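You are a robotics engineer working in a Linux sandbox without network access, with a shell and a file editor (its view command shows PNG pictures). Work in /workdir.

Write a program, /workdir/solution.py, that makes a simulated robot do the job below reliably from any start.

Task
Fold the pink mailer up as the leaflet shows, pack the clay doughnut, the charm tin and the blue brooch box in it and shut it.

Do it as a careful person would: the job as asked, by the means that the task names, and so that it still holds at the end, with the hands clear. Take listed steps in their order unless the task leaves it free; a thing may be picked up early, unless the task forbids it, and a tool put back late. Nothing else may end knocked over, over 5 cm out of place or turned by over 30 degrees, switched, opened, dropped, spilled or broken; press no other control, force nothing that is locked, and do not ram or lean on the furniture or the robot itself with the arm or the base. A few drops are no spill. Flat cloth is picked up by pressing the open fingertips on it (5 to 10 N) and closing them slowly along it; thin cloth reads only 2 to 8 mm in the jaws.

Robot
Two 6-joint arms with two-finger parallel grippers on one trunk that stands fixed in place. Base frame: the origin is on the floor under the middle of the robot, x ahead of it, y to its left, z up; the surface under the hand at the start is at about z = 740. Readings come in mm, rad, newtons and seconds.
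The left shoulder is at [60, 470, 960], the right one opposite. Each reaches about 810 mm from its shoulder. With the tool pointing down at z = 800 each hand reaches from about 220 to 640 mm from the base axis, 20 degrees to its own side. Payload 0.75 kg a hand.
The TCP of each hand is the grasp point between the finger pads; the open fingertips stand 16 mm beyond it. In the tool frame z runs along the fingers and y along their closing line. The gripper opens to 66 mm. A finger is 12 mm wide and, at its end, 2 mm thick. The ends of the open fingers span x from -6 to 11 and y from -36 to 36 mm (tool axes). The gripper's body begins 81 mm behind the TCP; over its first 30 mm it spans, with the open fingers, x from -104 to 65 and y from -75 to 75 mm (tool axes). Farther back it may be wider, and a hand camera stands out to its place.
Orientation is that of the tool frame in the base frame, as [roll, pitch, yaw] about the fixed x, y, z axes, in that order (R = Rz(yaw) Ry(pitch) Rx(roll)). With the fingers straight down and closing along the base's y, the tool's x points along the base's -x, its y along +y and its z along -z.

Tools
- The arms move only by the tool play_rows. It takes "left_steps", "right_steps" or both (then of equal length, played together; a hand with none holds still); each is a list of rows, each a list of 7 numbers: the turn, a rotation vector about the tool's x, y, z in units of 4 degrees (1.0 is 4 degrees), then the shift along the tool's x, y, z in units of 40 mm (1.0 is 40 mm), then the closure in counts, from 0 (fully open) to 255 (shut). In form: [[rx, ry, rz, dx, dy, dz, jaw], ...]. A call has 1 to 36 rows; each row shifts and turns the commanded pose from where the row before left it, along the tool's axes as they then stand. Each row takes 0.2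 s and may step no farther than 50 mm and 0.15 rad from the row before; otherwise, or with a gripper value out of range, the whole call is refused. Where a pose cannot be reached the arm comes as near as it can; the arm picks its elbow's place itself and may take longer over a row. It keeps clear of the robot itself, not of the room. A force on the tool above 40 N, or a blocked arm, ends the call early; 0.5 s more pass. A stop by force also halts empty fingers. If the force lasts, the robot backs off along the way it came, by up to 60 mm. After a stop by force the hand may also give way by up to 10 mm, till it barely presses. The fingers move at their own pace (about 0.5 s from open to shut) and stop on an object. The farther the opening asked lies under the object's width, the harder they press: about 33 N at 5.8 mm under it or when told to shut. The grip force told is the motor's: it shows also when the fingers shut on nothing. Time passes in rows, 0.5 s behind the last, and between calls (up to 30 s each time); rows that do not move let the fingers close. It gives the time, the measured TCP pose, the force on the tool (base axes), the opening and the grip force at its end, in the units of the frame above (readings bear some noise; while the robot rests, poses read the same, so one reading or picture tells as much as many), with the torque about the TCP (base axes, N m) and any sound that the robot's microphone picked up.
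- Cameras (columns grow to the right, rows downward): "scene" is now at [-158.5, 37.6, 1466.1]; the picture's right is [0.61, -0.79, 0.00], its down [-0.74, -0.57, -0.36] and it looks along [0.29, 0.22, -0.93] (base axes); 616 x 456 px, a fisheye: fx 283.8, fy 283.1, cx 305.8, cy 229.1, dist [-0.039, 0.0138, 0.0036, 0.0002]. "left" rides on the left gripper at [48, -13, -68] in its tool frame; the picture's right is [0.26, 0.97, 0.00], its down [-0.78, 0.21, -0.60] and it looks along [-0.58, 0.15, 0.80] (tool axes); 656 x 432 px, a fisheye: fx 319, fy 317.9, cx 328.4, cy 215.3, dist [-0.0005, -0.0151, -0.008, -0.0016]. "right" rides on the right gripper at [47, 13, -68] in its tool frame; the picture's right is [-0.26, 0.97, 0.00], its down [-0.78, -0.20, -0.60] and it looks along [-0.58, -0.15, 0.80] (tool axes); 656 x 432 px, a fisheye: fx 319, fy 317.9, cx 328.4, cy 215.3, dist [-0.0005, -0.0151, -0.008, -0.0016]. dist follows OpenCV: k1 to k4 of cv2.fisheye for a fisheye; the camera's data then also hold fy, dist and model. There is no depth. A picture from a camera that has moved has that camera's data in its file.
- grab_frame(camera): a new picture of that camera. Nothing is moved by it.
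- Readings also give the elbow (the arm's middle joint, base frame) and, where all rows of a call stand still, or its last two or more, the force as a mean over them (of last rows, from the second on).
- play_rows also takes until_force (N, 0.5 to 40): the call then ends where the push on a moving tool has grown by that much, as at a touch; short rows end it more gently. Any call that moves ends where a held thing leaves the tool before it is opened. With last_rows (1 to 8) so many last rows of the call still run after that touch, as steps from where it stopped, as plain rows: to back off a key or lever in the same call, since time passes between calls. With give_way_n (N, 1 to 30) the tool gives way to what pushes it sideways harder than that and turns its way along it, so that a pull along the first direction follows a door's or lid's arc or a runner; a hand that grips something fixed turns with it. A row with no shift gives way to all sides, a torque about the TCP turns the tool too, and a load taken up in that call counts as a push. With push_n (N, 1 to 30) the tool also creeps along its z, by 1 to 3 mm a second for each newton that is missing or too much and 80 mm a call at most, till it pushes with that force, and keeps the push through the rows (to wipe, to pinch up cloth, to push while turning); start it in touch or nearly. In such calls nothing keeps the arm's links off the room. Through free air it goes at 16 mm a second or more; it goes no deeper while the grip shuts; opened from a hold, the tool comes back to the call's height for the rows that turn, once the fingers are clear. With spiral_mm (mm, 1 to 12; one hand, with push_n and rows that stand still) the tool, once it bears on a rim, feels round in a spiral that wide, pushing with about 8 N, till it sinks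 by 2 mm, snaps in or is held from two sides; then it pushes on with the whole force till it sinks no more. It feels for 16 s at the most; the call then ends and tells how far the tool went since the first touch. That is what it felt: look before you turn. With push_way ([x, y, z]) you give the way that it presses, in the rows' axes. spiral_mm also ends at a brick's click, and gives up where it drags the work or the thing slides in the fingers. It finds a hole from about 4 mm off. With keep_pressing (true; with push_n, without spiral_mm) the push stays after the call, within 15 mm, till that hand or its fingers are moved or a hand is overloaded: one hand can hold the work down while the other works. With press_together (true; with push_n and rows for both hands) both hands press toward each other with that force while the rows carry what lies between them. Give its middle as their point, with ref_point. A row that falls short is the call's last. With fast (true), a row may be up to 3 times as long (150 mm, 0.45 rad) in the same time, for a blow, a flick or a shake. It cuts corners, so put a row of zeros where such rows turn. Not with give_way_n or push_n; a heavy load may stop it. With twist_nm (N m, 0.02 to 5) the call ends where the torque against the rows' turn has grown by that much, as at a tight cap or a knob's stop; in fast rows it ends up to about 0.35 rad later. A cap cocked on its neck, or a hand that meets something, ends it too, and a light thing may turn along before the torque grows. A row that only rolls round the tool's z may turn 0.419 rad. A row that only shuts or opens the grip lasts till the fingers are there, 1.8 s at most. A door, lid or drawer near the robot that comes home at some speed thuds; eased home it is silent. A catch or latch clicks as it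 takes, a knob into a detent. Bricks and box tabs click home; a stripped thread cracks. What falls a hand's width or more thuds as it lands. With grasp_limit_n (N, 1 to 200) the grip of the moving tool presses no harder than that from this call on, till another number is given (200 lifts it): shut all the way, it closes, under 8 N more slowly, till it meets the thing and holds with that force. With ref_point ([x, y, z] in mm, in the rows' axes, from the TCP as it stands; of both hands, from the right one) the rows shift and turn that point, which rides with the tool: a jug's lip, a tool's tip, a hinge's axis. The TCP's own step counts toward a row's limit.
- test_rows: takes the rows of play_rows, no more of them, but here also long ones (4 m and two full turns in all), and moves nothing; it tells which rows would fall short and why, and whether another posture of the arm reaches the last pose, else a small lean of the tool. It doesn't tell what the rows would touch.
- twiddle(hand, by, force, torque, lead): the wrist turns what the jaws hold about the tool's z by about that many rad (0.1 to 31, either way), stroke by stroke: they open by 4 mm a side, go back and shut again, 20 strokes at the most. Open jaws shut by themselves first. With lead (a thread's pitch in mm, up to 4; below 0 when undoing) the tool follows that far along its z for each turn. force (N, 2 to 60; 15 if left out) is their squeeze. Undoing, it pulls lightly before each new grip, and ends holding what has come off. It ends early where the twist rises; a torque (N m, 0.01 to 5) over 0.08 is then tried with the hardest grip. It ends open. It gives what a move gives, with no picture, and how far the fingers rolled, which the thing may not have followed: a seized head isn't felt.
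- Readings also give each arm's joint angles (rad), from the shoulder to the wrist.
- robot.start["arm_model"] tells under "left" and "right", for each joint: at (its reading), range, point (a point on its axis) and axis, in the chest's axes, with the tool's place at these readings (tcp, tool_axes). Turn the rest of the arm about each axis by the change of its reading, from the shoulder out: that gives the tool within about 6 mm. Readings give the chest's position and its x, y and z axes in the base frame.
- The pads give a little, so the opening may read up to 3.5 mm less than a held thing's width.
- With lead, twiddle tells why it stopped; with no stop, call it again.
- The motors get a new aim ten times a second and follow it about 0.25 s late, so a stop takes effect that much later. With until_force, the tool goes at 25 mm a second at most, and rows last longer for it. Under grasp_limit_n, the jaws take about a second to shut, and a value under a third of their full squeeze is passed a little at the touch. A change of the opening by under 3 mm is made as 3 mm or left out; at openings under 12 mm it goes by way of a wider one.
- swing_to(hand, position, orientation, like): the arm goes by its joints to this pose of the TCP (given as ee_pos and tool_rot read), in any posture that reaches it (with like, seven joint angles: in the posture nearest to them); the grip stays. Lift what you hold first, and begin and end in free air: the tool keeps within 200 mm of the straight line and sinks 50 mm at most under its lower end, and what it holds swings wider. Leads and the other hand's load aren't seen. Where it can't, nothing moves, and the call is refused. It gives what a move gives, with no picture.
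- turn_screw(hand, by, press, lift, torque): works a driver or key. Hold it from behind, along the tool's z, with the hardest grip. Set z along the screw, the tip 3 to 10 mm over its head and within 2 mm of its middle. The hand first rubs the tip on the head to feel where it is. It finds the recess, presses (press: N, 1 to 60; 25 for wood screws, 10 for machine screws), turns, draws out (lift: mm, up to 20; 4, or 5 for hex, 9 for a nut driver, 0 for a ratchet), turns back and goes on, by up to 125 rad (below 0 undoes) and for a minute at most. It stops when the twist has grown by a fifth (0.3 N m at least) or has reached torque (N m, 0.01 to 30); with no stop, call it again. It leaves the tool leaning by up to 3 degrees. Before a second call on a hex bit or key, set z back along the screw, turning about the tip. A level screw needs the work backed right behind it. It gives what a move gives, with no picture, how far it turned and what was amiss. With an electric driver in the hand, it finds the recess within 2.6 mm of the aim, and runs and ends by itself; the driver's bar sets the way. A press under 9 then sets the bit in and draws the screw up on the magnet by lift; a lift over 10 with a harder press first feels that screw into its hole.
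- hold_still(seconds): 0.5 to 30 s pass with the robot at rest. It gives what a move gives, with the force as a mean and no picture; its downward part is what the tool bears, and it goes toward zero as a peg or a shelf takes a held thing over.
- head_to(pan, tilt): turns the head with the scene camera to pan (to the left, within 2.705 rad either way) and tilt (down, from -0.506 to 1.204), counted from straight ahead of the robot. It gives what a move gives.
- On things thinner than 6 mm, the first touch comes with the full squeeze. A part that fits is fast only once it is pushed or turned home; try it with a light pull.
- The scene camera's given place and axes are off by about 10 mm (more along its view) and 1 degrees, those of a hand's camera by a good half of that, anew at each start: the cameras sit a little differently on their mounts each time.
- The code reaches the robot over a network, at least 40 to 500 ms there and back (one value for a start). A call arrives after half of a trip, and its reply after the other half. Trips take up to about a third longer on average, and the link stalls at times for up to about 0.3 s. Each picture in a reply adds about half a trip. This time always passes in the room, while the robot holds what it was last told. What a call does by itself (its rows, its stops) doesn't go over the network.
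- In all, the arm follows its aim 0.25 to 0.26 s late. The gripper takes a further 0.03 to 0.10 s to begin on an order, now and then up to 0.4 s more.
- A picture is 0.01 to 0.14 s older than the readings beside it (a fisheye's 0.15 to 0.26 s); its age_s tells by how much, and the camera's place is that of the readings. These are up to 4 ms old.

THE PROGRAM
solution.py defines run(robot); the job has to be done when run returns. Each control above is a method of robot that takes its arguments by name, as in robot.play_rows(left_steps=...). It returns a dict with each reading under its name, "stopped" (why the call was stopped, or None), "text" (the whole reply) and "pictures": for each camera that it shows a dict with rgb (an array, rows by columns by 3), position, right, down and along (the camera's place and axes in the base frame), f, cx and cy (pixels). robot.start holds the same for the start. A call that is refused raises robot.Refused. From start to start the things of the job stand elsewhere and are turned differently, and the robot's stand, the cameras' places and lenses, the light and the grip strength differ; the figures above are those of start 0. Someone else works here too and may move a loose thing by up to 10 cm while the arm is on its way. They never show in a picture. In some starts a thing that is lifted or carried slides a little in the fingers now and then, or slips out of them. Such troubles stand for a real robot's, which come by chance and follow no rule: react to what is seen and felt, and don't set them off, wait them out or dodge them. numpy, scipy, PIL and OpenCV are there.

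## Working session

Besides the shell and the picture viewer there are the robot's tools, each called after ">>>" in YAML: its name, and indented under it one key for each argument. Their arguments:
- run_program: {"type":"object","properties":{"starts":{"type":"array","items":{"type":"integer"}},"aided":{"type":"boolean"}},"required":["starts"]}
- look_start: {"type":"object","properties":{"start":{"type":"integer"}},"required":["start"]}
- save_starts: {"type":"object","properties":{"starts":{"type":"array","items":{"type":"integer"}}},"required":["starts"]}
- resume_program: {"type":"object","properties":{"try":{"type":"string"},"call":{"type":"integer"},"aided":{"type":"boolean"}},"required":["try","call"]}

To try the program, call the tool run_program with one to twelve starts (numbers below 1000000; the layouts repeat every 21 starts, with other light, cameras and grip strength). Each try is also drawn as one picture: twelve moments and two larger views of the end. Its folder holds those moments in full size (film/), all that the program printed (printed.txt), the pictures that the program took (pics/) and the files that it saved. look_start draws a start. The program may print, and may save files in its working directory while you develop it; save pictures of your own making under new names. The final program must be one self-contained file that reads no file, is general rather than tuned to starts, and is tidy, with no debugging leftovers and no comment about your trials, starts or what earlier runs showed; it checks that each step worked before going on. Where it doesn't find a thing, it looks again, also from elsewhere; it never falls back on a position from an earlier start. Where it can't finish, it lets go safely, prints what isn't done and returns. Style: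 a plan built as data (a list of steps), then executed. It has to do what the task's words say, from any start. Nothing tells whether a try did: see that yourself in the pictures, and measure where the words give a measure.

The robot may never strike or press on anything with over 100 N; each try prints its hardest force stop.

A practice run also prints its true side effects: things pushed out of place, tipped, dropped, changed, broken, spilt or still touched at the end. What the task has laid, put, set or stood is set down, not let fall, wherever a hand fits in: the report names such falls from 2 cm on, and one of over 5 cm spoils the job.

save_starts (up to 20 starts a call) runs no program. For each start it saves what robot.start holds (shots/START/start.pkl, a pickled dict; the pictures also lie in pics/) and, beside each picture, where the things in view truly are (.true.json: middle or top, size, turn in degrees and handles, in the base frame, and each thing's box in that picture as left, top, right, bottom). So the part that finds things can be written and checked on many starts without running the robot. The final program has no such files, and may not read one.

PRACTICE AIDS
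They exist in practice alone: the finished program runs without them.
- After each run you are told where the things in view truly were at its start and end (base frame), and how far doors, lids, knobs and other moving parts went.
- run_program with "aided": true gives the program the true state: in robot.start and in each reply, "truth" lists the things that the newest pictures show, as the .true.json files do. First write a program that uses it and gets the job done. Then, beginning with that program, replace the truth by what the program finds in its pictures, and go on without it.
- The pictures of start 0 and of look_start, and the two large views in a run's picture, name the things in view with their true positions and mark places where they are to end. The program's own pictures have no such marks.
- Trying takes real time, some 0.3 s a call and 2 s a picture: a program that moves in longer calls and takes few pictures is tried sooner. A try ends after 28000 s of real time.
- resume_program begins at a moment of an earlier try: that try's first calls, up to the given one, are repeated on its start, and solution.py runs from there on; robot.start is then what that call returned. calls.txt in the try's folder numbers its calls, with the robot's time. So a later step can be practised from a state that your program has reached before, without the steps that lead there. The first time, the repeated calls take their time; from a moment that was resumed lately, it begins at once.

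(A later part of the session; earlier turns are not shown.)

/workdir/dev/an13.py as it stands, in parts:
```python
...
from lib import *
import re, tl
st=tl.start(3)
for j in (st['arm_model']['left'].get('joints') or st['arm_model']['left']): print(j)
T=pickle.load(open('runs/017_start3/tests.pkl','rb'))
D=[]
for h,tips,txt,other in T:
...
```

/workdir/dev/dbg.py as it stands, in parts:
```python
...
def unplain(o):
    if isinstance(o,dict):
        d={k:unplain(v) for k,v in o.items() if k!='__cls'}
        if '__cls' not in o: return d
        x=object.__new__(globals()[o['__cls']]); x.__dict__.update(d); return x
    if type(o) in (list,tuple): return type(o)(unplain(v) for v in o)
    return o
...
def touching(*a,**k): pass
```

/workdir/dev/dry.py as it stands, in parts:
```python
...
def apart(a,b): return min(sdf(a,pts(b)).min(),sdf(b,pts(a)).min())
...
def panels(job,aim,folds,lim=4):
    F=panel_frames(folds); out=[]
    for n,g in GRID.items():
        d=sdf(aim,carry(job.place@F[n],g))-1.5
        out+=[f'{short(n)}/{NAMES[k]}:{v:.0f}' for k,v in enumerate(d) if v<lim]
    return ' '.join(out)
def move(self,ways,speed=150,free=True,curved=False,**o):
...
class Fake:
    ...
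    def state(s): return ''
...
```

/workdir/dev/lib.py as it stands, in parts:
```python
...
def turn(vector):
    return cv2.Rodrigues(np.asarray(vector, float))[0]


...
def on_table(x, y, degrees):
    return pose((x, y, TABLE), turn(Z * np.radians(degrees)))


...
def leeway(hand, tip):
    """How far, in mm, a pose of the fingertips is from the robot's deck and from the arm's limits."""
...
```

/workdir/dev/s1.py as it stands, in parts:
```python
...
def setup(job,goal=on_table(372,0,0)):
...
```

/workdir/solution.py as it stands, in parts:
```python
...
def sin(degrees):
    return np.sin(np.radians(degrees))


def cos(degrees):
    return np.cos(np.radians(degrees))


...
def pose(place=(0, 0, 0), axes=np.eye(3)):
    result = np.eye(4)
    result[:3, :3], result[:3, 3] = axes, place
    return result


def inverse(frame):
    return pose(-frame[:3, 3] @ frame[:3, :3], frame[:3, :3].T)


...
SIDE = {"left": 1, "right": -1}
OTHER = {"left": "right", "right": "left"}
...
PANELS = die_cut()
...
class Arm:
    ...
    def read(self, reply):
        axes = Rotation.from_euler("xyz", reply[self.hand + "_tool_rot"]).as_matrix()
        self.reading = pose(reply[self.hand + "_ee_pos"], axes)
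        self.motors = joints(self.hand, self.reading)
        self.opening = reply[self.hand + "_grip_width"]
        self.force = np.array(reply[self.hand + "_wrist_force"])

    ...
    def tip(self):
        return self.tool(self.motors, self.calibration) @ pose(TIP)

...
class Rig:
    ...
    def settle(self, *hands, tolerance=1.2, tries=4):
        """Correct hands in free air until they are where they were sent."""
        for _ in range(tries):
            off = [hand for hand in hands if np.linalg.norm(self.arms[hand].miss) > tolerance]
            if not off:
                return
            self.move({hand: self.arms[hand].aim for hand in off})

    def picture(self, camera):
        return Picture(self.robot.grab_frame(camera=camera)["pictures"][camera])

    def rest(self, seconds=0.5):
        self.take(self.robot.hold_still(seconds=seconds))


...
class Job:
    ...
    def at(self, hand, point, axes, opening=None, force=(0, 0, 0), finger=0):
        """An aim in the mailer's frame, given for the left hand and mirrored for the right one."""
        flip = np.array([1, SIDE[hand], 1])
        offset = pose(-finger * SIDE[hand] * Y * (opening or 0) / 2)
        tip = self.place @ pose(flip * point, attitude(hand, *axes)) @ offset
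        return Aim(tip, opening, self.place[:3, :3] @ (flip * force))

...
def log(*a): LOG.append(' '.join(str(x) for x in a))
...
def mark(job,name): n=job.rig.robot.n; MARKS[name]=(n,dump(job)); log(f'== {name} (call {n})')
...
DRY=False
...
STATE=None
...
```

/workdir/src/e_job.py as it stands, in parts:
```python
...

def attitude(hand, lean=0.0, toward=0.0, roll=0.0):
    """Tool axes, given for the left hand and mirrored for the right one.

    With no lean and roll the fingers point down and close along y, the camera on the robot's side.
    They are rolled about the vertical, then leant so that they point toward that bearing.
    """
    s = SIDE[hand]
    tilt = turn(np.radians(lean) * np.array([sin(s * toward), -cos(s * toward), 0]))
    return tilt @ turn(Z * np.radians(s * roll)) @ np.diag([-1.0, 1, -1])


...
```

```bash
cd /workdir; cat src/c_vision.py; cat dev/dbg.py; cat build.py
```

```text
# ---------------------------------------------------------------- pictures

class Picture:
    """A fisheye picture with its lens model."""

    def __init__(self, data):
        self.rgb = cv2.GaussianBlur(np.asarray(data["rgb"], np.float32), (0, 0), 0.8)
        self.focal = np.array([data["f"], data["fy"]])
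        self.centre = np.array([data["cx"], data["cy"]])
        self.dist = np.r_[np.asarray(data["dist"])[::-1], 1]
        u, _, v = np.linalg.svd(np.c_[data["right"], data["down"], data["along"]])
        self.told = pose(data["position"], u @ v)

    def project(self, eye, points):
        p = carry(inverse(eye), points)
        radius = np.hypot(p[..., 0], p[..., 1]) + 1e-9
        angle = np.arctan2(radius, p[..., 2])
        bent = angle * np.polyval(self.dist, np.minimum(angle, 1.3) ** 2)
        return self.centre + self.focal * p[..., :2] * (bent / radius)[..., None]

    def rays(self, eye, pixels):
        p = (np.asarray(pixels, float) - self.centre) / self.focal
        bent = angle = np.linalg.norm(p, axis=-1, keepdims=True) + 1e-9
        for _ in range(8):
            angle = bent / np.polyval(self.dist, np.minimum(angle, 1.3) ** 2)
        return np.concatenate([np.sin(angle) * p / bent, np.cos(angle)], -1) @ eye[:3, :3].T

    def sample(self, pixels):
        return cv2.remap(self.rgb, pixels.astype(np.float32), None, cv2.INTER_LINEAR)

    def across(self, eye, points, tangents, outward):
        """Where edge points lie in the picture, and the picture's direction across the edge."""
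        pixels = self.project(eye, points)
        across = unit((self.project(eye, points + 0.5 * tangents) - pixels)[:, ::-1] * (1, -1))
        sign = ((self.project(eye, points + 0.5 * outward) - pixels) * across).sum(1)
        return pixels, across * np.where(sign < 0, -1, 1)[:, None]


def rose(rgb):
    """How far a colour leans to magenta; about zero for wood and for all greys."""
    return rgb @ np.array([0.67, -1, 0.33], np.float32)


def pinkness(rgb):
    return rose(rgb) / (rgb.max(-1) + 1)


def find_blank_edges(picture, eye, points, normals, reach):
    pixels, across = picture.across(eye, points, np.cross(Z, normals), normals)
    steps = np.arange(-reach - 4, reach + 4.01, 0.5)
    strip = picture.sample(pixels[:, None] + across[:, None] * steps[:, None])
    pink, light, tint = pinkness(strip), strip.max(-1), rose(strip)
    lit = light > 0.4 * np.percentile(light, 90)
    if lit.sum() < 100:
        return np.zeros(len(points), bool), pixels, across
    low, high = np.percentile(pink[lit], [15, 85])
    middle = (low + high) / 2
    fall = np.maximum(tint[:, 7:-9] - tint[:, 9:-7], 0)
    rated = fall * (lit[:, :-16] & lit[:, 16:] & (pink[:, :-16] > middle + 0.02) & (pink[:, 16:] < middle - 0.02))
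    weight = fall ** 2 * (np.abs(np.arange(fall.shape[1]) - rated.argmax(1)[:, None]) <= 3)
    shift = (weight * steps[8:-8]).sum(1) / (weight.sum(1) + 1e-9)
    return rated.max(1) > 3, pixels + across * shift[:, None], across


def sight_blank(picture, eye, reaches):
    """The camera's pose over the flat blank and its covariance, from a guess; None if it isn't seen."""
    points, normals = blank_rim()
    for reach in reaches:
        seen, pixels, across = find_blank_edges(picture, eye, points, normals, reach)
        if seen.sum() < 60:
            return None

        def misses(six):
            miss = (picture.project(eye @ nudge(six), points[seen]) - pixels[seen]) * across[seen]
            return np.r_[miss.sum(1), six * reach * np.repeat([0.005, 0.001], 3)]

        fit = least_squares(misses, np.zeros(6), loss="cauchy", f_scale=reach / 6, x_scale=np.repeat([1, 5], 3))
        eye = eye @ nudge(fit.x)
    if (np.abs(fit.fun) < 0.7).mean() < 0.75:
        return None
    return eye, 0.5 * np.linalg.inv(fit.jac.T @ fit.jac)


def finger_outline(opening):
    """Points on the open fingers' outline as the hand's camera sees it: place, tangent, outward."""
    rows = []
    for start, tangent, outward, lengths in (
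            ((-2.2, 0.07, 15.4), (-0.355, 0.098, -1), (-1, -1, 0), np.arange(3, 52, 3)),
            ((-2.2, 0.07, 15.4), (1, 0, 0), (0, -1, 1), np.arange(2.5, 8, 1.25)),
            ((7.8, 1.77, 15.4), (0.198, 0.444, -1), (1, 1, 0), np.arange(3, 34, 2))):
        for flip in ((1, 1, 1), (1, -1, 1)):
            rows += [np.array([start + n * np.array(tangent) + Y * opening / 2, tangent, outward]) * flip
                     for n in lengths]
    return np.moveaxis(np.array(rows), 1, 0)


def find_finger_edges(picture, mount, opening, reach):
    points, tangents, outward = finger_outline(opening)
    pixels, across = picture.across(mount, points, tangents, outward)
    steps = np.arange(-reach - 0.5, reach + 0.6, 0.5)
    light = picture.sample(pixels[:, None] + across[:, None] * steps[:, None]).max(-1)
    rise = np.maximum(light[:, 2:] - light[:, :-2], 0)
    weight = rise ** 2 * (np.abs(np.arange(rise.shape[1]) - rise.argmax(1)[:, None]) <= 3)
    shift = (weight * steps[1:-1]).sum(1) / (weight.sum(1) + 1e-9)
    seen = rise.max(1) > 12
    return points[seen], (pixels + across * shift[:, None])[seen], across[seen]


def plan_view(picture, eye, height, cell):
    """The picture laid onto the level plane at that height, and each cell's place."""
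    x, y = np.meshgrid(np.arange(60, 820, cell), np.arange(-520, 640, cell), indexing="ij")
    places = np.stack([x, y, np.full(x.shape, TABLE + height)], -1)
    return picture.sample(picture.project(eye, places)), places


def search_blank(picture, eye, cell=4.0):
    """Match the blank's shape at all places and angles in the pink parts of a picture."""
    view, places = plan_view(picture, eye, CARD, cell)
    lit = view.max(-1) > 0.55 * np.percentile(view.max(-1), 70)
    pink = pinkness(view)
    evidence = (np.clip((pink - np.median(pink[lit]) - 0.08) / 0.05, -1, 1) * lit).astype(np.float32)
    half = int(280 / cell)
    evidence = np.pad(evidence, half)
    best = (-np.inf, None)
    for degrees in range(-180, 180, 3):
        shape = np.zeros((2 * half + 1,) * 2, np.float32)
        for *_, outline in PANELS.values():
            corners = outline @ turn(Z * np.radians(degrees))[:2, :2].T / cell + half
            cv2.fillPoly(shape, [np.round(corners[:, ::-1]).astype(np.int32)], 1)
        score = cv2.matchTemplate(evidence, shape, cv2.TM_CCORR) / shape.sum()
        peak = np.unravel_index(score.argmax(), score.shape)
        if score[peak] > best[0]:
            best = (score[peak], on_table(*places[peak][:2], degrees))
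    return best[1] if best[0] > 0.35 else None


# ---- development harness
import pickle, time, base64, zlib, traceback
np.set_printoptions(precision=1, suppress=True, linewidth=220)
LOG=[]; REC=[]
def log(*a): LOG.append(' '.join(str(x) for x in a))
TN={'front wall':'front','back wall':'back','lid':'lid','tuck flap':'tuck'}
for _h in ('left','right'):
    for _a,_b in (('front ear','front ear'),('back ear','back ear'),('lid wing','wing'),('outer wall','outer'),('wall top','top'),('inner wall','inner')): TN[_h+' '+_a]=_h+' '+_b
def short(n): return n.replace('left ','L').replace('right ','R').replace('front ear','fe').replace('back ear','be').replace('outer','o').replace('inner','i').replace('top','t').replace('wing','w')
def fmt(f,lim=0.6): return ' '.join(f'{short(k)}={f[k]:.0f}' for k in CREASES if k in f and abs(f[k])>lim)
class Spy:
    def __init__(s,robot): s.r=robot; s.start=robot.start; s.Refused=robot.Refused; s.n=0; s.job=None; s.folds={}; s.now={}; s.things={}; s.t=0; s.see(robot.start)
    def see(s,rep):
        s.now={}
        for t in rep.get('truth') or []:
            if 'now' in t: s.now[TN[t['name'][12:]]]=t['now']
            else: s.things[t['name']]=t
        s.folds.update(s.now)
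    def state(s):
        m=s.things.get('pink mailer')
        return (f"M{[int(v) for v in m['centre']]}a{m['yaw']+90:.0f}"+(f"t{m['tilt']}" if m['tilt'] else '')+' '+fmt(s.now)) if m else ''
    def __getattr__(s,name):
        def call(**kw):
            rep=getattr(s.r,name)(**kw); s.n+=1; s.see(rep); s.t=rep.get('t',s.t); s.name=name; s.kw=kw; s.rep=rep
            REC.append((s.n,name,kw,rep)); return rep
        return call
_take=Rig.take
def take(self,reply):
    _take(self,reply); s=self.robot; o=f'{s.n} t{s.t:.0f}'; B=inverse(s.job.place) if s.job is not None and getattr(s.job,'place',None) is not None else np.eye(4)
    for h,a in self.arms.items():
        if h+'_steps' in s.kw: o+=f" {h[0].upper()}{(B@a.tip)[:3,3]} miss{a.miss} F{a.force.round().astype(int)} w{a.opening:.1f}"
    extra=[l[:220] for l in reply['text'].split('\n') if not l.startswith(('t:','left_','right_','chest','head p','left joints','right joints','truth','stopped'))]
    log(o,s.state(),*extra,reply['stopped'] or ''); return reply
Rig.take=take
def dump(job):
    r=job.rig.robot; job.rig.robot=None; b=pickle.dumps(plain(job)); job.rig.robot=r; return b
def plain(o):
    if isinstance(o,Picture): return None
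    if isinstance(o,dict): return {k:plain(v) for k,v in o.items()}
    if type(o) in (list,tuple): return type(o)(plain(v) for v in o)
    if type(o).__name__ in globals() and hasattr(o,'__dict__'): return {'__cls':type(o).__name__,**plain(o.__dict__)}
    return o
def unplain(o):
    if isinstance(o,dict):
        d={k:unplain(v) for k,v in o.items() if k!='__cls'}
        if '__cls' not in o: return d
        x=object.__new__(globals()[o['__cls']]); x.__dict__.update(d); return x
    if type(o) in (list,tuple): return type(o)(unplain(v) for v in o)
    return o
MARKS={}
def mark(job,name): n=job.rig.robot.n; MARKS[name]=(n,dump(job)); log(f'== {name} (call {n})')
def run(robot):
    spy=Spy(robot); t0=time.time()
    if STATE:
        spy.n,b=pickle.loads(zlib.decompress(base64.b64decode(STATE))); job=unplain(pickle.loads(b)); job.rig.robot=spy
        for k,v in Job(spy).__dict__.items() if 'left' in robot.start.get('pictures',{}) and 'right' in robot.start['pictures'] else (): job.__dict__.setdefault(k,v)
    else: job=Job(spy)
    spy.job=job
    try: script(job)
    except Exception: log(traceback.format_exc())
    mark(job,'end'); log('real',round(time.time()-t0),'cpu',round(time.process_time()))
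    open('log.txt','w').write('\n'.join(LOG)+'\n'); pickle.dump(MARKS,open('marks.pkl','wb'))
    for n,name,kw,rep in REC:
        for p in rep.get('pictures',{}).values(): p['rgb']=cv2.imencode('.png',np.asarray(p['rgb']))[1]
    pickle.dump(REC,open('rec.pkl','wb'))
DRY=False
def touching(*a,**k): pass
"""build.py script.py [run_dir mark]: dev solution = src/*.py + harness + script (optionally resuming from a mark)."""
import sys,glob,pickle,base64,zlib
s=''.join(open(f).read() for f in sorted(glob.glob('/workdir/src/*.py'))); st=None
if len(sys.argv)>2:
    m=pickle.load(open(sys.argv[2]+'/marks.pkl','rb'))[sys.argv[3]]; st=base64.b64encode(zlib.compress(pickle.dumps(m))).decode(); print('resume at call',m[0])
lib=s+open('/workdir/dev/dbg.py').read()
open('/workdir/dev/lib.py','w').write(lib+'STATE=None\n')
open('/workdir/solution.py','w').write(lib+f'STATE={st!r}\n'+open(sys.argv[1]).read())
compile(open('/workdir/solution.py').read(),'s','exec')
```

```bash
cd /workdir; cat dev/s1.py; echo ------; cat dev/s9.py; echo ------; cat dev/dry.py; ls runs; cat mont.py tl.py
```

```text
def slide(job,goal,spots):
    rig=job.rig; start=job.place
    ps=[on_table(*(start[:2,3]+t*(goal-start)[:2,3]),heading(start)+t*(heading(goal)-heading(start))) for t in np.linspace(0,1.1,7)]
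    ax={h:easiest(h,[carry(p,(*spots[h],3)) for p in ps[::3]]) for h in SIDE}; log(ax)
    def A(h,place,z,f=(0,0,0)): return Aim(pose(carry(place,(*spots[h],z+3*sin(ax[h][0]))),attitude(h,*ax[h])),0,f)
    rig.move({h:A(h,start,90) for h in SIDE},200,curved=True)
    rig.move({h:A(h,start,18) for h in SIDE})
    rig.move({h:[A(h,start,4),A(h,start,4,(0,0,-4))] for h in SIDE},30,False)
    def drag(h,a,b): return 2.0*unit(carry(b,(*spots[h],0))-carry(a,(*spots[h],0)))-4*Z
    rig.move({h:[A(h,b,4,drag(h,a,b)) for a,b in zip(ps,ps[1:])] for h in SIDE},50,False)
    rig.move({h:[A(h,ps[-1],4),A(h,ps[-1],50)] for h in SIDE},50)
    job.place=goal
def setup(job,goal=on_table(372,0,0)):
    rig=job.rig
    job.park(); job.find_blank(); log(job.place[:3,3],heading(job.place))
    for h in SIDE:
        for p,a in (((20,70,190),(0,0,-60)),((0,80,110),(25,-100,-150)),((60,60,110),(25,-130,-20)),((30,90,90),(30,-10,-90))):
            y=np.clip(job.place[1,3]*SIDE[h]+p[1],30,400)*SIDE[h]
            rig.move({h:Aim(pose((max(job.place[0,3],300)+p[0],y,TABLE+p[2]),attitude(h,*a)),OPEN)},200,curved=True)
            log(job.sight(h),job.arms[h].calibration,job.place[:3,3],heading(job.place))
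        rig.move({h:Aim(pose((300,(400 if h=='left' else 100)*SIDE[h],930),attitude(h,0,0,-60)))},200,curved=True)
    job.survey.add_fingers(); job.place=job.survey.places[-1]
    def view(p,a):
        rig.move({h:Aim(pose((p[0],p[1]*SIDE[h],TABLE+p[2]),attitude(h,*a)),OPEN) for h in SIDE},200,curved=True)
        log(job.sight(*SIDE),job.place[:3,3],heading(job.place),job.survey.solve())
    for k in range(3):
        slide(job,goal,{'left':(30,120),'right':(30,-150)})
        job.survey.places.append(job.place); view((370,150,150),(10,-90,-90))
        if np.linalg.norm((job.place-goal)[:2,3])<10 and abs(heading(job.place)-heading(goal))<4: break
    view((350,150,70),(45,-95,0))
    for h in SIDE: log('cal',job.arms[h].calibration)
    rig.picture('scene'); rig.rest()
    mark(job,'flat')
------
def slide(job,goal,spots):
    rig=job.rig; start=job.place
    ps=[on_table(*(start[:2,3]+t*(goal-start)[:2,3]),heading(start)+t*(heading(goal)-heading(start))) for t in np.linspace(0,1.1,7)]
    ax={h:easiest(h,[carry(p,(*spots[h],3)) for p in ps[::3]]) for h in SIDE}; log(ax)
    def A(h,place,z,f=(0,0,0)): return Aim(pose(carry(place,(*spots[h],z+3*sin(ax[h][0]))),attitude(h,*ax[h])),0,f)
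    rig.move({h:A(h,start,90) for h in SIDE},200,curved=True)
    rig.move({h:A(h,start,18) for h in SIDE})
    rig.move({h:[A(h,start,4),A(h,start,4,(0,0,-4))] for h in SIDE},30,False)
    def drag(h,a,b): return 2.0*unit(carry(b,(*spots[h],0))-carry(a,(*spots[h],0)))-4*Z
    rig.move({h:[A(h,b,4,drag(h,a,b)) for a,b in zip(ps,ps[1:])] for h in SIDE},50,False)
    rig.move({h:[A(h,ps[-1],4),A(h,ps[-1],50)] for h in SIDE},50)
    job.place=goal
def setup(job,goal=on_table(372,0,0)):
    rig=job.rig
    job.park(); job.find_blank(); log(job.place[:3,3],heading(job.place))
    for h in SIDE:
        for p,a in (((20,70,190),(0,0,-60)),((0,80,110),(25,-100,-150)),((60,60,110),(25,-130,-20)),((30,90,90),(30,-10,-90))):
            y=np.clip(job.place[1,3]*SIDE[h]+p[1],30,400)*SIDE[h]
            rig.move({h:Aim(pose((max(job.place[0,3],300)+p[0],y,TABLE+p[2]),attitude(h,*a)),OPEN)},200,curved=True)
            log(job.sight(h),job.arms[h].calibration,job.place[:3,3],heading(job.place))
        rig.move({h:Aim(pose((300,(400 if h=='left' else 100)*SIDE[h],930),attitude(h,0,0,-60)))},200,curved=True)
    job.survey.add_fingers(); job.place=job.survey.places[-1]
    def view(p,a):
        rig.move({h:Aim(pose((p[0],p[1]*SIDE[h],TABLE+p[2]),attitude(h,*a)),OPEN) for h in SIDE},200,curved=True)
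        log(job.sight(*SIDE),job.place[:3,3],heading(job.place),job.survey.solve())
    for k in range(3):
        slide(job,goal,{'left':(30,120),'right':(30,-150)})
        job.survey.places.append(job.place); view((370,150,150),(10,-90,-90))
        if np.linalg.norm((job.place-goal)[:2,3])<10 and abs(heading(job.place)-heading(goal))<4: break
    view((350,150,70),(45,-95,0))
    for h in SIDE: log('cal',job.arms[h].calibration)
    rig.picture('scene'); rig.rest()
    mark(job,'flat')
def script(job):
    setup(job)
    rig=job.rig; S=rig.robot; ao=(45,-100,-100)
    def res(tag,*names): log('RES',h[0],tag,[round(S.folds.get(n if n in PANELS else h+' '+n,-99),1) for n in names],(inverse(job.place)@job.arms[h].tip@pose(Y*33*SIDE[h]*fi))[:3,3],job.arms[h].miss,S.state()[:18])
    def hold(o,p):
        rig.move({o:job.at(o,(*p,80),ao,60)},curved=True); rig.move({o:job.at(o,(*p,25),ao,60)})
        rig.move({o:[job.at(o,(*p,7),ao),job.at(o,(*p,7),ao,force=(0,0,-14))]},25,False)
    def A(y,z,f=(0,0,0),lean=15):
        if fi==1: return job.at(h,(x0,y,z),(lean,-90,0),66,f,1)
        return job.at(h,(-y,x0,z),(lean,0,-90),66,(-f[1],0,f[2]),-1)
    def touch(e,push,lean):
        rig.move({h:A(e+8,60,lean=lean)},curved=True); rig.move({h:A(e+8,12,lean=lean)}); rig.settle(h,tolerance=2.5)
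        rig.move({h:[A(e+5,0,lean=lean),A(e+5,0,(0,0,-1.5),lean)]},25,False)
        rig.move({h:[A(e,0,(0,-1,-1),lean),A(e,0,(0,-push,-0.5),lean)]},12,False)
    def E(c,r,a,push,lean): return A(c+r*cos(a)+1.5*sin(a),2+r*sin(a)-1.5*cos(a),(0,-push*cos(a),-push*sin(a)),lean)
    def lift(c,r,steps,push,lean,N):
        touch(c+r,push,lean); res(f'touch lean{lean} push{push}',*N); last=0
        for a in steps:
            if a==last: rig.rest(3); res('  +3s',*N); continue
            rig.move({h:[E(c,r,t,push,lean) for t in np.linspace(last,a,2+int((a-last)/6))[1:]]},30,False); last=a; res(f'{a}',*N)
            if a>10 and sum(S.folds.get(n if n in PANELS else h+' '+n,9) for n in N)<a/4: break
        rig.move({h:A(c+r+10,r*sin(last)+5,lean=lean)},60,False); res('rest',*N)
    h,o,fi,x0='left','right',1,-78; hold(o,(-10,60))
    for lean,push in ((8,2),(8,4),(25,2),(25,4),(45,2),(45,4)):
        lift(85,52.7,(8,16,16),push,lean,('front ear',))
        rig.move({h:[A(150,40),A(125,40),A(125,3),A(125,3,(0,0,-2)),A(125,40)]},80,False)
    C=('outer','top','inner'); fi=1
    for h,o,lean in (('left','right',15),('right','left',40)):
        if h=='right': hold(o,(0,45))
        x0=0; lift(145,55,(6,6,15,15,30,30,45),3.5,lean,C)
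        rig.move({h:A(210,20,lean=50)},curved=True); rig.move({h:[A(210,4,lean=50),A(188,5,lean=50)]},60,False)
        P=lambda a,r=98:A(88+r*cos(a),1.5+r*sin(a),lean=np.interp(a,(40,100),(50,15)))
        rig.move({h:[P(a,100-a/4) for a in (15,30,45,60,75,90,100,110)]},60,False); res('max',*C); rig.rest(10)
        rig.move({h:[P(a,75) for a in (90,75,60,45)]+[A(200,110)]},100,False); res('rest',*C); rig.picture(h)
        rig.move({h:[A(190,130),A(110,130),A(110,90),A(160,60),A(185,30),A(188,4)]},100,False); res('neg',*C); rig.rest(5);  rig.picture(h)
        rig.move({h:[A(188,30),A(160,60),A(120,90),A(120,130),A(200,130)]},100,False); res('rest',*C)
        x0=85; N=('back ear',)
        lift(85,52.7,(15,15,45),3.5,lean,N)
        P=lambda a,r=42:A(85+r*cos(a)+1.5*sin(a),1.5+r*sin(a)-1.5*cos(a),lean=np.interp(a,(40,100),(50,15)))
        rig.move({h:[A(148,15,lean=50),A(148,5,lean=50),P(8)]},60,False)
        rig.move({h:[P(t) for t in np.linspace(10,178,15)]},80,False); res('max',*N); rig.rest(10)
        rig.move({h:[P(t) for t in np.linspace(170,60,8)]},100,False); res('rest',*N)
        rig.move({h:A(150,130),o:[job.at(o,(0,45,100),ao),job.at(o,(0,180,130),ao)]})
    rig.picture('scene')
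------
"""dry.py script rundir mark [-v]: run a script without robot, printing tight clearances."""
import sys; sys.path.insert(0,'/workdir/dev')
import lib; from lib import *
from scipy.spatial import ConvexHull
from functools import lru_cache
@lru_cache(None)
def geo(o): return hand_points(o),[np.unique(ConvexHull(p).equations.round(6),axis=0) for p in hand_parts(o)]
NAMES=['rail','block','eye','wrist','tip+','tip-','fin+','fin-']
def sdf(aim,pts):
    p=carry(inverse(aim.tip@pose(-TIP)),pts); return np.array([(p@e[:,:3].T+e[:,3]).max(1).min() for e in geo(round(aim.opening))[1]])
def pts(aim): return carry(aim.tip@pose(-TIP),geo(round(aim.opening))[0])
def apart(a,b): return min(sdf(a,pts(b)).min(),sdf(b,pts(a)).min())
GRID={}
for n,(*_,o) in PANELS.items():
    g=np.stack(np.meshgrid(np.arange(-110,270,5.),np.arange(-200,201,5.)),-1).reshape(-1,2); g=np.r_[g[within(o,g)],RIMS[n][0][:,:2],o]; GRID[n]=np.c_[g,np.full(len(g),1.5)]
def panels(job,aim,folds,lim=4):
    F=panel_frames(folds); out=[]
    for n,g in GRID.items():
        d=sdf(aim,carry(job.place@F[n],g))-1.5
        out+=[f'{short(n)}/{NAMES[k]}:{v:.0f}' for k,v in enumerate(d) if v<lim]
    return ' '.join(out)
def move(self,ways,speed=150,free=True,curved=False,**o):
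    ways={h:[self.arms[h].aim]+(w if isinstance(w,list) else [w]) for h,w in ways.items()}; W={}
    def low(k,v): W[k]=min(W.get(k,1e9),v)
    for i in range(1,max(map(len,ways.values()))):
        legs={}
        for h,w in ways.items():
            a,b=w[min(i,len(w))-1],w[min(i,len(w)-1)]; b.opening=a.opening if b.opening is None else b.opening
            legs[h]=(Arm.curve if curved else Arm.leg)(self.arms[h],a,b)
        n=int(max(max(l/12,a/0.15) for _,l,a in legs.values()))+1
        for t in np.arange(1,n+1)/n:
            for h,l in legs.items():
                a=self.arms[h].aim=l[0](t); self.arms[h].motors=self.arms[h].motors_for(a.tip); self.arms[h].opening=a.opening; low(h[0]+'lee',leeway(h,a.tip))
                p=pts(a); low(h[0]+'tab',p[geo(round(a.opening))[0][:,2]<-30,2].min()-TABLE)
            low('hands',apart(*[a.aim for a in self.arms.values()])-10)
    f=sys._getframe(1); t={k:round(v) for k,v in W.items() if v<10 or '-v' in sys.argv}
    if t: print(f'{f.f_code.co_name}:{f.f_lineno}',t)
class Fake:
    n=0; t=0; Refused=KeyError
    def __init__(s): s.folds={k:0 for k in CREASES}; s.things={}; s.now={}
    def state(s): return ''
if __name__=='__main__':
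    Rig.move=move; Rig.settle=Rig.rest=Rig.picture=lambda *a,**k:None; Job.sight=Job.look=lambda *a,**k:True
    job=unplain(pickle.loads(pickle.load(open(sys.argv[2]+'/marks.pkl','rb'))[sys.argv[3]][1])); job.rig.robot=Fake()
    G=vars(lib); G.update(DRY=True,mark=lambda *a:None,touching=lambda job,h,folds,tag='':print('  ',tag,h[0],panels(job,job.arms[h].aim,folds)))
    exec(compile(open(sys.argv[1]).read(),sys.argv[1],'exec'),G); G['script'](job)
003_start2
004_start13
005_start13
006_start11
006_start12
006_start13
007_start13
008_start13
009_start13
010_start13
011_start13
012_start13
013_start13
013_start34
013_start55
014_start13
014_start34
015_start13
015_start15
015_start19
015_start7
016_start1
016_start14
016_start15
016_start4
017_start3
018_start13
018_start14
018_start15
019_start14
019_start15
019_start19
import sys,cv2,numpy as np
# usage: mont.py out cols scale files...   (hand cameras are turned by 180 deg)
out,cols,sc=sys.argv[1],int(sys.argv[2]),float(sys.argv[3]); ims=[]
for f in sys.argv[4:]:
    im=cv2.imread(f)
    if 'left' in f or 'right' in f: im=im[::-1,::-1]
    im=cv2.resize(im,(int(656*sc),int(432*sc)),interpolation=cv2.INTER_AREA if sc<1 else cv2.INTER_CUBIC)
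    cv2.putText(im,f.split('/')[-1][:-4],(3,14),0,0.5,(0,255,255),1); ims.append(im)
while len(ims)%cols: ims.append(ims[0]*0)
cv2.imwrite(out,np.vstack([np.hstack(ims[i:i+cols]) for i in range(0,len(ims),cols)]))
import json,pickle,numpy as np
def truth(s):
    T={}
    for c in ['scene','right','left']:
        for x in json.load(open(f'/workdir/shots/{s}/pics/000_{c}.true.json'))['things']:
            T[x['name']]=x
    return T
def start(s): return pickle.load(open(f'/workdir/shots/{s}/start.pkl','rb'))
```

View /workdir/start0/pics/000_scene.png

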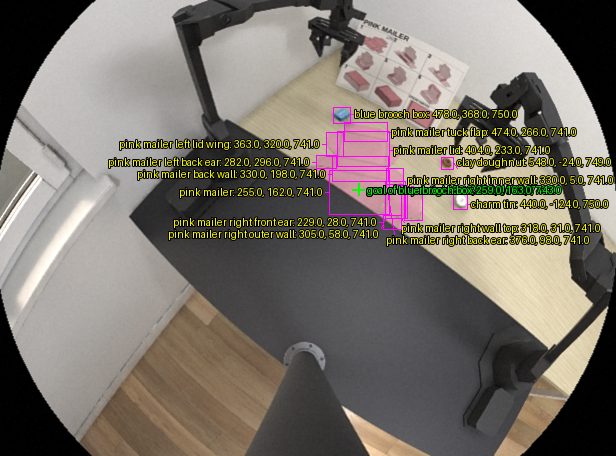

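```bash
cd /workdir; ls runs/019_start14 runs/019_start14/film runs/019_start14/pics | head -80; grep -n "== " runs/019_start1*/log.txt runs/018_start1*/log.txt
```

```text
runs/019_start14:
calls.txt
film
film.png
log.txt
marks.pkl
pics
printed.txt
rec.pkl
solution.py

runs/019_start14/film:
00_0s.png
01_19s.png
02_42s.png
03_67s.png
04_90s.png
05_108s.png
06_137s.png
07_170s.png
08_213s.png
09_270s.png
10_342s.png
11_381s.png

runs/019_start14/pics:
000_left.json
000_left.png
000_right.json
000_right.png
000_scene.json
000_scene.png
005_scene.json
005_scene.png
008_left.json
008_left.png
012_left.json
012_left.png
016_left.json
016_left.png
020_left.json
020_left.png
025_right.json
025_right.png
029_right.json
029_right.png
033_right.json
033_right.png
037_right.json
037_right.png
048_left.json
048_left.png
049_right.json
049_right.png
060_left.json
060_left.png
061_right.json
061_right.png
071_left.json
071_left.png
072_right.json
072_right.png
077_left.json
077_left.png
078_right.json
078_right.png
079_scene.json
079_scene.png
171_left.json
171_left.png
174_left.json
174_left.png
210_right.json
210_right.png
214_right.json
214_right.png
229_scene.json
229_scene.png
runs/019_start14/log.txt:64:== flat (call 63)
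runs/019_start14/log.txt:250:== end (call 189)
runs/019_start15/log.txt:55:== flat (call 54)
runs/019_start15/log.txt:236:== end (call 177)
runs/019_start19/log.txt:55:== flat (call 54)
runs/019_start19/log.txt:237:== end (call 178)
runs/018_start13/log.txt:55:== flat (call 54)
runs/018_start13/log.txt:113:== end (call 82)
runs/018_start14/log.txt:64:== flat (call 63)
runs/018_start14/log.txt:122:== end (call 91)
runs/018_start15/log.txt:55:== flat (call 54)
runs/018_start15/log.txt:113:== end (call 82)
```

View /workdir/runs/019_start14/film.png

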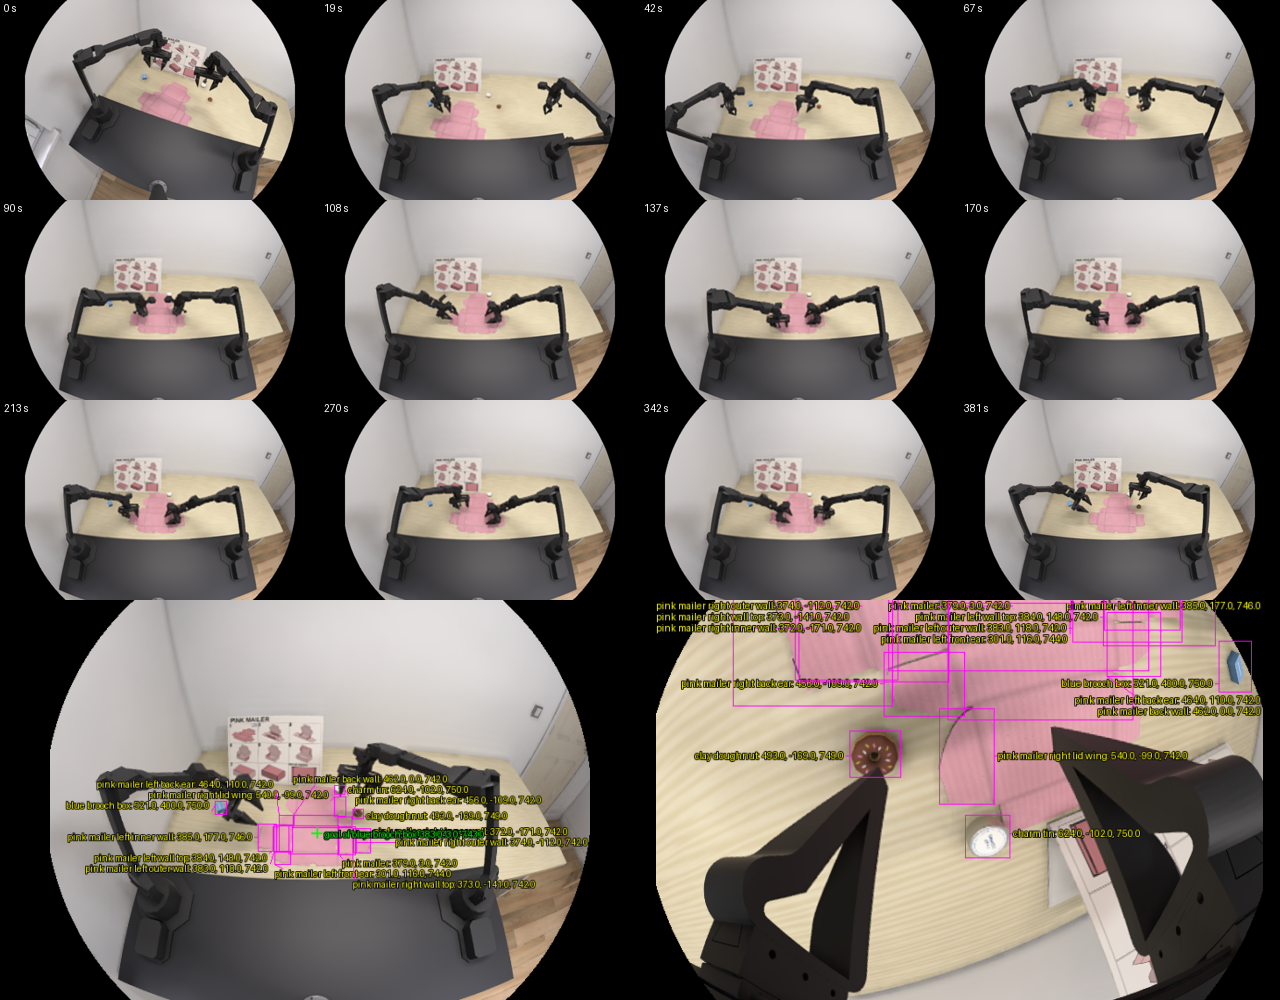

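```bash
cd /workdir; python3 - <<'E'
s=open('build.py').read()
s=s.replace("open('/workdir/solution.py','w').write(lib+f'STATE={st!r}\\n'+open(sys.argv[1]).read())","""import re
def src(f): return re.sub(r'^#include (\\S+)',lambda m:src('/workdir/dev/'+m[1]),open(f).read(),flags=re.M)
open('/workdir/dev/_script.py','w').write(src(sys.argv[1]))
open('/workdir/solution.py','w').write(lib+f'STATE={st!r}\\n'+src(sys.argv[1]))""")
open('build.py','w').write(s)
E
cat > dev/h1.py <<'E'
#include s1.py
def res(job,h,tag,*names,fi=1):
    S=job.rig.robot; a=job.arms[h]
    log('RES',h[0],tag,[round(S.folds.get(n if n in PANELS else h+' '+n,-99),1) for n in names],tipat(job,h,fi),a.miss,S.state()[:22])
def tipat(job,h,fi=1):
    a=job.arms[h]; return (inverse(job.place)@a.tip@pose(Y*a.aim.opening/2*SIDE[h]*fi))[:3,3]*(1,SIDE[h],1)
def hold(job,o,p,ao=(45,-100,-100),F=14,op=60):
    rig=job.rig
    rig.move({o:job.at(o,(*p,80),ao,op)},curved=True); rig.move({o:job.at(o,(*p,25),ao,op)})
    rig.move({o:[job.at(o,(*p,7),ao),job.at(o,(*p,7),ao,force=(0,0,-F))]},25,False)
def AA(job,h,x0,roll=0):
    return lambda y,z,f=(0,0,0),lean=10,x=x0,op=66: job.at(h,(x,y,z),(lean,-90,roll),op,f,1 if roll==0 else -1)
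def touch(job,h,A,e,push,far=True):
    rig=job.rig
    if far: rig.move({h:A(e+8,60)},curved=True)
    rig.move({h:A(e+8,12)}); rig.settle(h,tolerance=2.5)
    rig.move({h:[A(e+5,0),A(e+5,0,(0,0,-1.5))]},25,False)
    rig.move({h:[A(e,0,(0,-1,-1)),A(e,0,(0,-push,-0.5))]},12,False)
E
cat > dev/s11.py <<'E'
#include h1.py
def script(job):
    if not STATE and not DRY: setup(job)
    rig=job.rig; S=rig.robot
    def trial(h,x0,c,r,push,top,low,N,far=False,wait=0):
        A=AA(job,h,x0); touch(job,h,A,c+r,push,far); z0=tipat(job,h)[2] if not DRY else 1.3
        def E(z,p=push,out=0):
            a=np.degrees(np.arcsin(z/r)); return A(c+r*cos(a)+out,z0+z,(0,-p*cos(a),-p*sin(a)))
        rig.move({h:[E(z) for z in np.linspace(0,top,2+int(top/5))[1:]]},30,False); res(job,h,f'top{top} push{push} z0 {z0:.1f}',*N)
        if wait: rig.rest(wait)
        if low<top: rig.move({h:[E(z) for z in np.linspace(top,low,2+int((top-low)/5))[1:]]},30,False); res(job,h,f'   low{low}',*N)
        rig.move({h:[E(low,push/2),E(low,0),E(low,0,6)]},20,False); res(job,h,'   out',*N)
        e=c+r
        rig.move({h:[A(e+6,5,lean=25),A(e+4,0.5,lean=25),A(e+3,0.5,(0,0,-0.5),25)]},25,False)
        rig.move({h:[A(e-7,0.8,(0,-1,0),25)]},15,False); res(job,h,'   in',*N)
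        rig.move({h:[A(e-9,10,lean=40)]},40,False); res(job,h,'   UP',*N)
    def flat(h,x0,e):
        A=AA(job,h,x0); rig.move({h:[A(e+8,8,lean=40),A(e+8,40,lean=25),A(e-12,40),A(e-12,3),A(e-12,3,(0,0,-2)),A(e-12,30)]},100,False)
    for h in ('right','left'):
        o=OTHER[h]; hold(job,o,(-10,60))
        for k,(push,top,low,wait) in enumerate(((3,14,4,0),(3,4.5,4.5,0),(3,14,5,4))):
            trial(h,0,145,55,push,top,low,('outer','top','inner'),k==0,wait); flat(h,0,200)
        for x0,N in ((80,'back ear'),(-80,'front ear')):
            for k,(push,top,low,wait) in enumerate(((3,14,4,0),(3,4.5,4.5,0),(3,14,5,4))+(((5,30,10,0),) if x0>0 else ((3,14,4,0),))):
                trial(h,x0,85,52.7,push,top,low,(N,),k==0,wait)
                if k<3 or h=='right' or x0>0: flat(h,x0,138)
        if h=='right': rig.move({h:job.at(h,(0,180,130),(10,-90,0)),o:[job.at(o,(-10,60,100),(45,-100,-100)),job.at(o,(0,180,130),(45,-100,-100))]})
    mark(job,'under')
    A=AA(job,h,-80); N=('front','front ear')
    for x,y,z in ((-84,128,10),(-96,105,14),(-98,90,18),(-98,77,20)):
        rig.move({h:A(y,z,(0,-1,1),58,x)},40,False); res(job,h,f'F1 {y}',*N)
    def W(a,r=44,y=72):
        F=0.007*max(25,0.55*a)/r*1000*0.7
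        return A(y,1.5+r*sin(a)-1.5*cos(a)+(2 if a>90 else 0),(F*sin(a),0,F*cos(a)),58,-56.5-r*cos(a)-1.5*sin(a)-5)
    for a in (40,55,70):
        rig.move({h:[W(a-7),W(a)]},40,False); res(job,h,f'wall {a}',*N)
    rig.picture('left'); rig.picture('right'); rig.picture('scene')
E
python3 build.py dev/s11.py; python3 dev/dry.py dev/_script.py runs/019_start14 flat
```

```text
(no output)
```

```bash
cd /workdir; cat > dev/q1.py <<'E'
import sys; sys.path.insert(0,'/workdir/dev')
from dry import *
job=unplain(pickle.loads(pickle.load(open('runs/019_start14/marks.pkl','rb'))['flat'][1])); job.place=on_table(372,0,0)
for ao,op in (((45,-100,-100),0),((45,-90,-90),0),((45,-90,90),0),((45,-90,0),0),((58,-90,0),66),((55,-90,0),40)):
  for yh in (0,30):
    H=job.at('right',(15,yh,5),ao,op,finger=1 if ao[2]==0 else 0)
    for lean,opp in ((58,66),(58,0),(50,0)):
      out=[]
      for yp in (70,40,10):
        d=min(apart(H,job.at('left',(-56.5-44*cos(a)-5,yp,1.5+44*sin(a)),(lean,-90,0),opp,finger=1)) for a in (60,90,120)); out.append(round(d))
      print(ao,op,yh,'|',lean,opp,out,round(leeway('right',H.tip)),panels(job,H,{'front':120}))
E
python3 dev/q1.py
```

```text
(45, -100, -100) 0 0 | 58 66 [53, 35, 20] 85 floor/tip+:-1 floor/tip-:-1
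(45, -100, -100) 0 0 | 58 0 [68, 45, 34] 85 floor/tip+:-1 floor/tip-:-1
(45, -100, -100) 0 0 | 50 0 [62, 43, 30] 85 floor/tip+:-1 floor/tip-:-1
(45, -100, -100) 0 30 | 58 66 [71, 53, 35] 77 floor/tip+:-1 floor/tip-:-1
(45, -100, -100) 0 30 | 58 0 [90, 68, 45] 77 floor/tip+:-1 floor/tip-:-1
(45, -100, -100) 0 30 | 50 0 [82, 62, 43] 77 floor/tip+:-1 floor/tip-:-1
(45, -90, -90) 0 0 | 58 66 [52, 33, 18] 69 floor/tip+:-1 floor/tip-:-1
(45, -90, -90) 0 0 | 58 0 [67, 42, 30] 69 floor/tip+:-1 floor/tip-:-1
(45, -90, -90) 0 0 | 50 0 [60, 40, 28] 69 floor/tip+:-1 floor/tip-:-1
(45, -90, -90) 0 30 | 58 66 [75, 52, 33] 72 floor/tip+:-1 floor/tip-:-1
(45, -90, -90) 0 30 | 58 0 [92, 67, 42] 72 floor/tip+:-1 floor/tip-:-1
(45, -90, -90) 0 30 | 50 0 [83, 60, 40] 72 floor/tip+:-1 floor/tip-:-1
(45, -90, 90) 0 0 | 58 66 [36, 24, 16] 69 floor/tip+:-1 floor/tip-:-1 Ri/block:3
(45, -90, 90) 0 0 | 58 0 [63, 46, 30] 69 floor/tip+:-1 floor/tip-:-1 Ri/block:3
(45, -90, 90) 0 0 | 50 0 [64, 41, 26] 69 floor/tip+:-1 floor/tip-:-1 Ri/block:3
(45, -90, 90) 0 30 | 58 66 [53, 36, 24] 73 floor/tip+:-1 floor/tip-:-1 Ri/block:3
(45, -90, 90) 0 30 | 58 0 [89, 63, 46] 73 floor/tip+:-1 floor/tip-:-1 Ri/block:3
(45, -90, 90) 0 30 | 50 0 [81, 64, 41] 73 floor/tip+:-1 floor/tip-:-1 Ri/block:3
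(45, -90, 0) 0 0 | 58 66 [47, 27, 16] 70 floor/tip+:1 floor/tip-:1 front/eye:-3
(45, -90, 0) 0 0 | 58 0 [64, 45, 30] 70 floor/tip+:1 floor/tip-:1 front/eye:-3
(45, -90, 0) 0 0 | 50 0 [59, 44, 28] 70 floor/tip+:1 floor/tip-:1 front/eye:-3
(45, -90, 0) 0 30 | 58 66 [68, 47, 27] 73 floor/tip+:1 floor/tip-:1 Rfe/eye:-1
(45, -90, 0) 0 30 | 58 0 [90, 64, 45] 73 floor/tip+:1 floor/tip-:1 Rfe/eye:-1
(45, -90, 0) 0 30 | 50 0 [81, 59, 44] 73 floor/tip+:1 floor/tip-:1 Rfe/eye:-1
(58, -90, 0) 66 0 | 58 66 [33, 14, 9] 91 floor/tip-:0
(58, -90, 0) 66 0 | 58 0 [46, 34, 21] 91 floor/tip-:0
(58, -90, 0) 66 0 | 50 0 [45, 31, 20] 91 floor/tip-:0
(58, -90, 0) 66 30 | 58 66 [45, 33, 14] 97 floor/tip-:0
(58, -90, 0) 66 30 | 58 0 [56, 46, 34] 97 floor/tip-:0
(58, -90, 0) 66 30 | 50 0 [55, 45, 31] 97 floor/tip-:0
(55, -90, 0) 40 0 | 58 66 [29, 21, 15] 86 floor/tip-:1 front/eye:-1
(55, -90, 0) 40 0 | 58 0 [50, 38, 29] 86 floor/tip-:1 front/eye:-1
(55, -90, 0) 40 0 | 50 0 [49, 38, 26] 86 floor/tip-:1 front/eye:-1
(55, -90, 0) 40 30 | 58 66 [52, 29, 21] 91 floor/tip-:1 Rfe/eye:0
(55, -90, 0) 40 30 | 58 0 [64, 50, 38] 91 floor/tip-:1 Rfe/eye:0
(55, -90, 0) 40 30 | 50 0 [58, 49, 38] 91 floor/tip-:1 Rfe/eye:0
```

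```bash
cd /workdir; python3 - <<'E'
s=open('src/e_job.py').read()
s=s.replace("def attitude(hand, lean=0.0, toward=0.0, roll=0.0):","def attitude(hand, lean=0.0, toward=0.0, roll=0.0, pitch=0.0):")
s=s.replace("They are rolled about the vertical, then leant so that they point toward that bearing.","They are rolled about the vertical, leant so that they point toward that bearing, then pitched about y.")
s=s.replace("    return tilt @ turn(Z","    return turn(Y * np.radians(pitch)) @ tilt @ turn(Z")
open('src/e_job.py','w').write(s)
s=open('dev/s11.py').read()
i=s.index("    mark(job,'under')")
s=s[:i]+'''    A=AA(job,h,-80); N=('front','front ear'); mark(job,'under')
    for x,y,z in ((-84,128,10),(-96,105,14),(-98,90,18),(-98,77,20)):
        rig.move({h:A(y,z,(0,-1,1),58,x)},40,False); res(job,h,f'F1 {y}',*N)
    def force(a,r): return 7*max(25,0.55*a)/r*0.8
    def W(a,r=44,y=70):
        F=force(a,r)
        return A(y,1.5+r*sin(a)-1.5*cos(a)+(2 if a>90 else 0),(F*sin(a),0,F*cos(a)),58,-56.5-r*cos(a)-1.5*sin(a)-5)
    def H(a): return job.at(o,(30,-40,7),(45,-100,-100),force=(-0.5*force(a,44)*sin(a),0,-16))
    for a in (40,55,70,90,105,120,135,150,162):
        rig.move({h:[W(a-7),W(a)],o:[H(a-7),H(a)]},40,False); res(job,h,f'wall {a}',*N); touching(job,h,{'front':a},a); touching(job,o,{'front':a},a)
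    rig.picture('right'); rig.rest(10); res(job,h,'+10',*N)
    rig.move({h:[W(a) for a in (150,135,120)]+[A(70,46,lean=58,x=-62),A(70,44,lean=58,x=-85)],o:H(0)},60,False); res(job,h,'rest',*N)
    rig.move({h:[A(100,90,lean=50,x=-85),A(150,100,lean=30,x=0)],o:job.at(o,(30,0,100),(45,-100,-100))}); res(job,h,'rest',*N)
    rig.picture('left'); rig.picture('scene'); mark(job,'front')
'''
s=s.replace("hold(job,o,(-10,60))","hold(job,o,(-10,60) if h=='right' else (30,-40),op=0)")
open('dev/s11.py','w').write(s)
E
python3 build.py dev/s11.py; python3 dev/dry.py dev/_script.py runs/019_start14 flat | sort | uniq | head -70
```

```text
   105 l 
   105 r 
   120 l 
   120 r 
   135 l 
   135 r 
   150 l 
   150 r 
   162 l 
   162 r 
   40 l 
   40 r 
   55 l 
   55 r 
   70 l 
   70 r 
   90 l 
   90 r 
flat:69 {'hands': -8}
touch:48 {'hands': -16}
touch:48 {'hands': 4}
touch:49 {'hands': -3}
touch:49 {'hands': 2}
trial:60 {'hands': -7}
trial:60 {'hands': 3}
trial:62 {'hands': -6}
trial:62 {'hands': 5}
trial:62 {'hands': 6}
trial:63 {'hands': 6}
```

```bash
cd /workdir; python3 - <<'E'
s=open('dev/dbg.py').read()
s=s.replace("MARKS={}","def revive(b):\n    job=unplain(pickle.loads(b)); job.arms=job.rig.arms\n    if getattr(job,'survey',None): job.survey.arms=job.arms\n    return job\nMARKS={}")
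s=s.replace("job=unplain(pickle.loads(b)); job.rig.robot=spy","job=revive(b); job.rig.robot=spy")
open('dev/dbg.py','w').write(s)
s=open('dev/dry.py').read()
s=s.replace("job=unplain(pickle.loads(pickle.load(open(sys.argv[2]+'/marks.pkl','rb'))[sys.argv[3]][1]))","job=revive(pickle.load(open(sys.argv[2]+'/marks.pkl','rb'))[sys.argv[3]][1])")
open('dev/dry.py','w').write(s)
s=open('dev/s11.py').read()
s=s.replace("hold(job,o,(-10,60) if h=='right' else (30,-40),op=0)","hold(job,o,(-10,60),op=0)")
s=s.replace("""(-80,'front ear')):
""","""(-80,'front ear')):
            if h=='left' and x0<0: rig.move({o:job.at(o,(-10,60,50),(45,-100,-100)),h:AA(job,h,-80)(146,60)}); hold(job,o,(30,-40),op=0)
""")
open('dev/s11.py','w').write(s)
E
python3 build.py dev/s11.py; python3 dev/dry.py dev/_script.py runs/019_start14 flat | uniq | head -70
```

```text
   40 l front/tip+:-5 Lfe/tip+:-6 Lfe/fin+:4
   40 r floor/tip+:1 floor/tip-:1
   55 l front/tip+:-5 Lfe/tip+:-6
   55 r floor/tip+:1 floor/tip-:1
   70 l front/tip+:-5 Lfe/tip+:-6
   70 r floor/tip+:1 floor/tip-:1
   90 l front/tip+:-5 Lfe/tip+:-6
   90 r floor/tip+:1 floor/tip-:1
   105 l front/tip+:-3 Lfe/tip+:-5
   105 r floor/tip+:1 floor/tip-:1
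   120 l front/tip+:-2 Lfe/tip+:-3
   120 r floor/tip+:1 floor/tip-:1
   135 l front/tip+:-1 Lfe/tip+:-2
   135 r floor/tip+:1 floor/tip-:1
   150 l front/tip+:-0 Lfe/tip+:-1
   150 r floor/tip+:1 floor/tip-:1
   162 l front/tip+:0 Lfe/tip+:0
   162 r floor/tip+:1 floor/tip-:1
```

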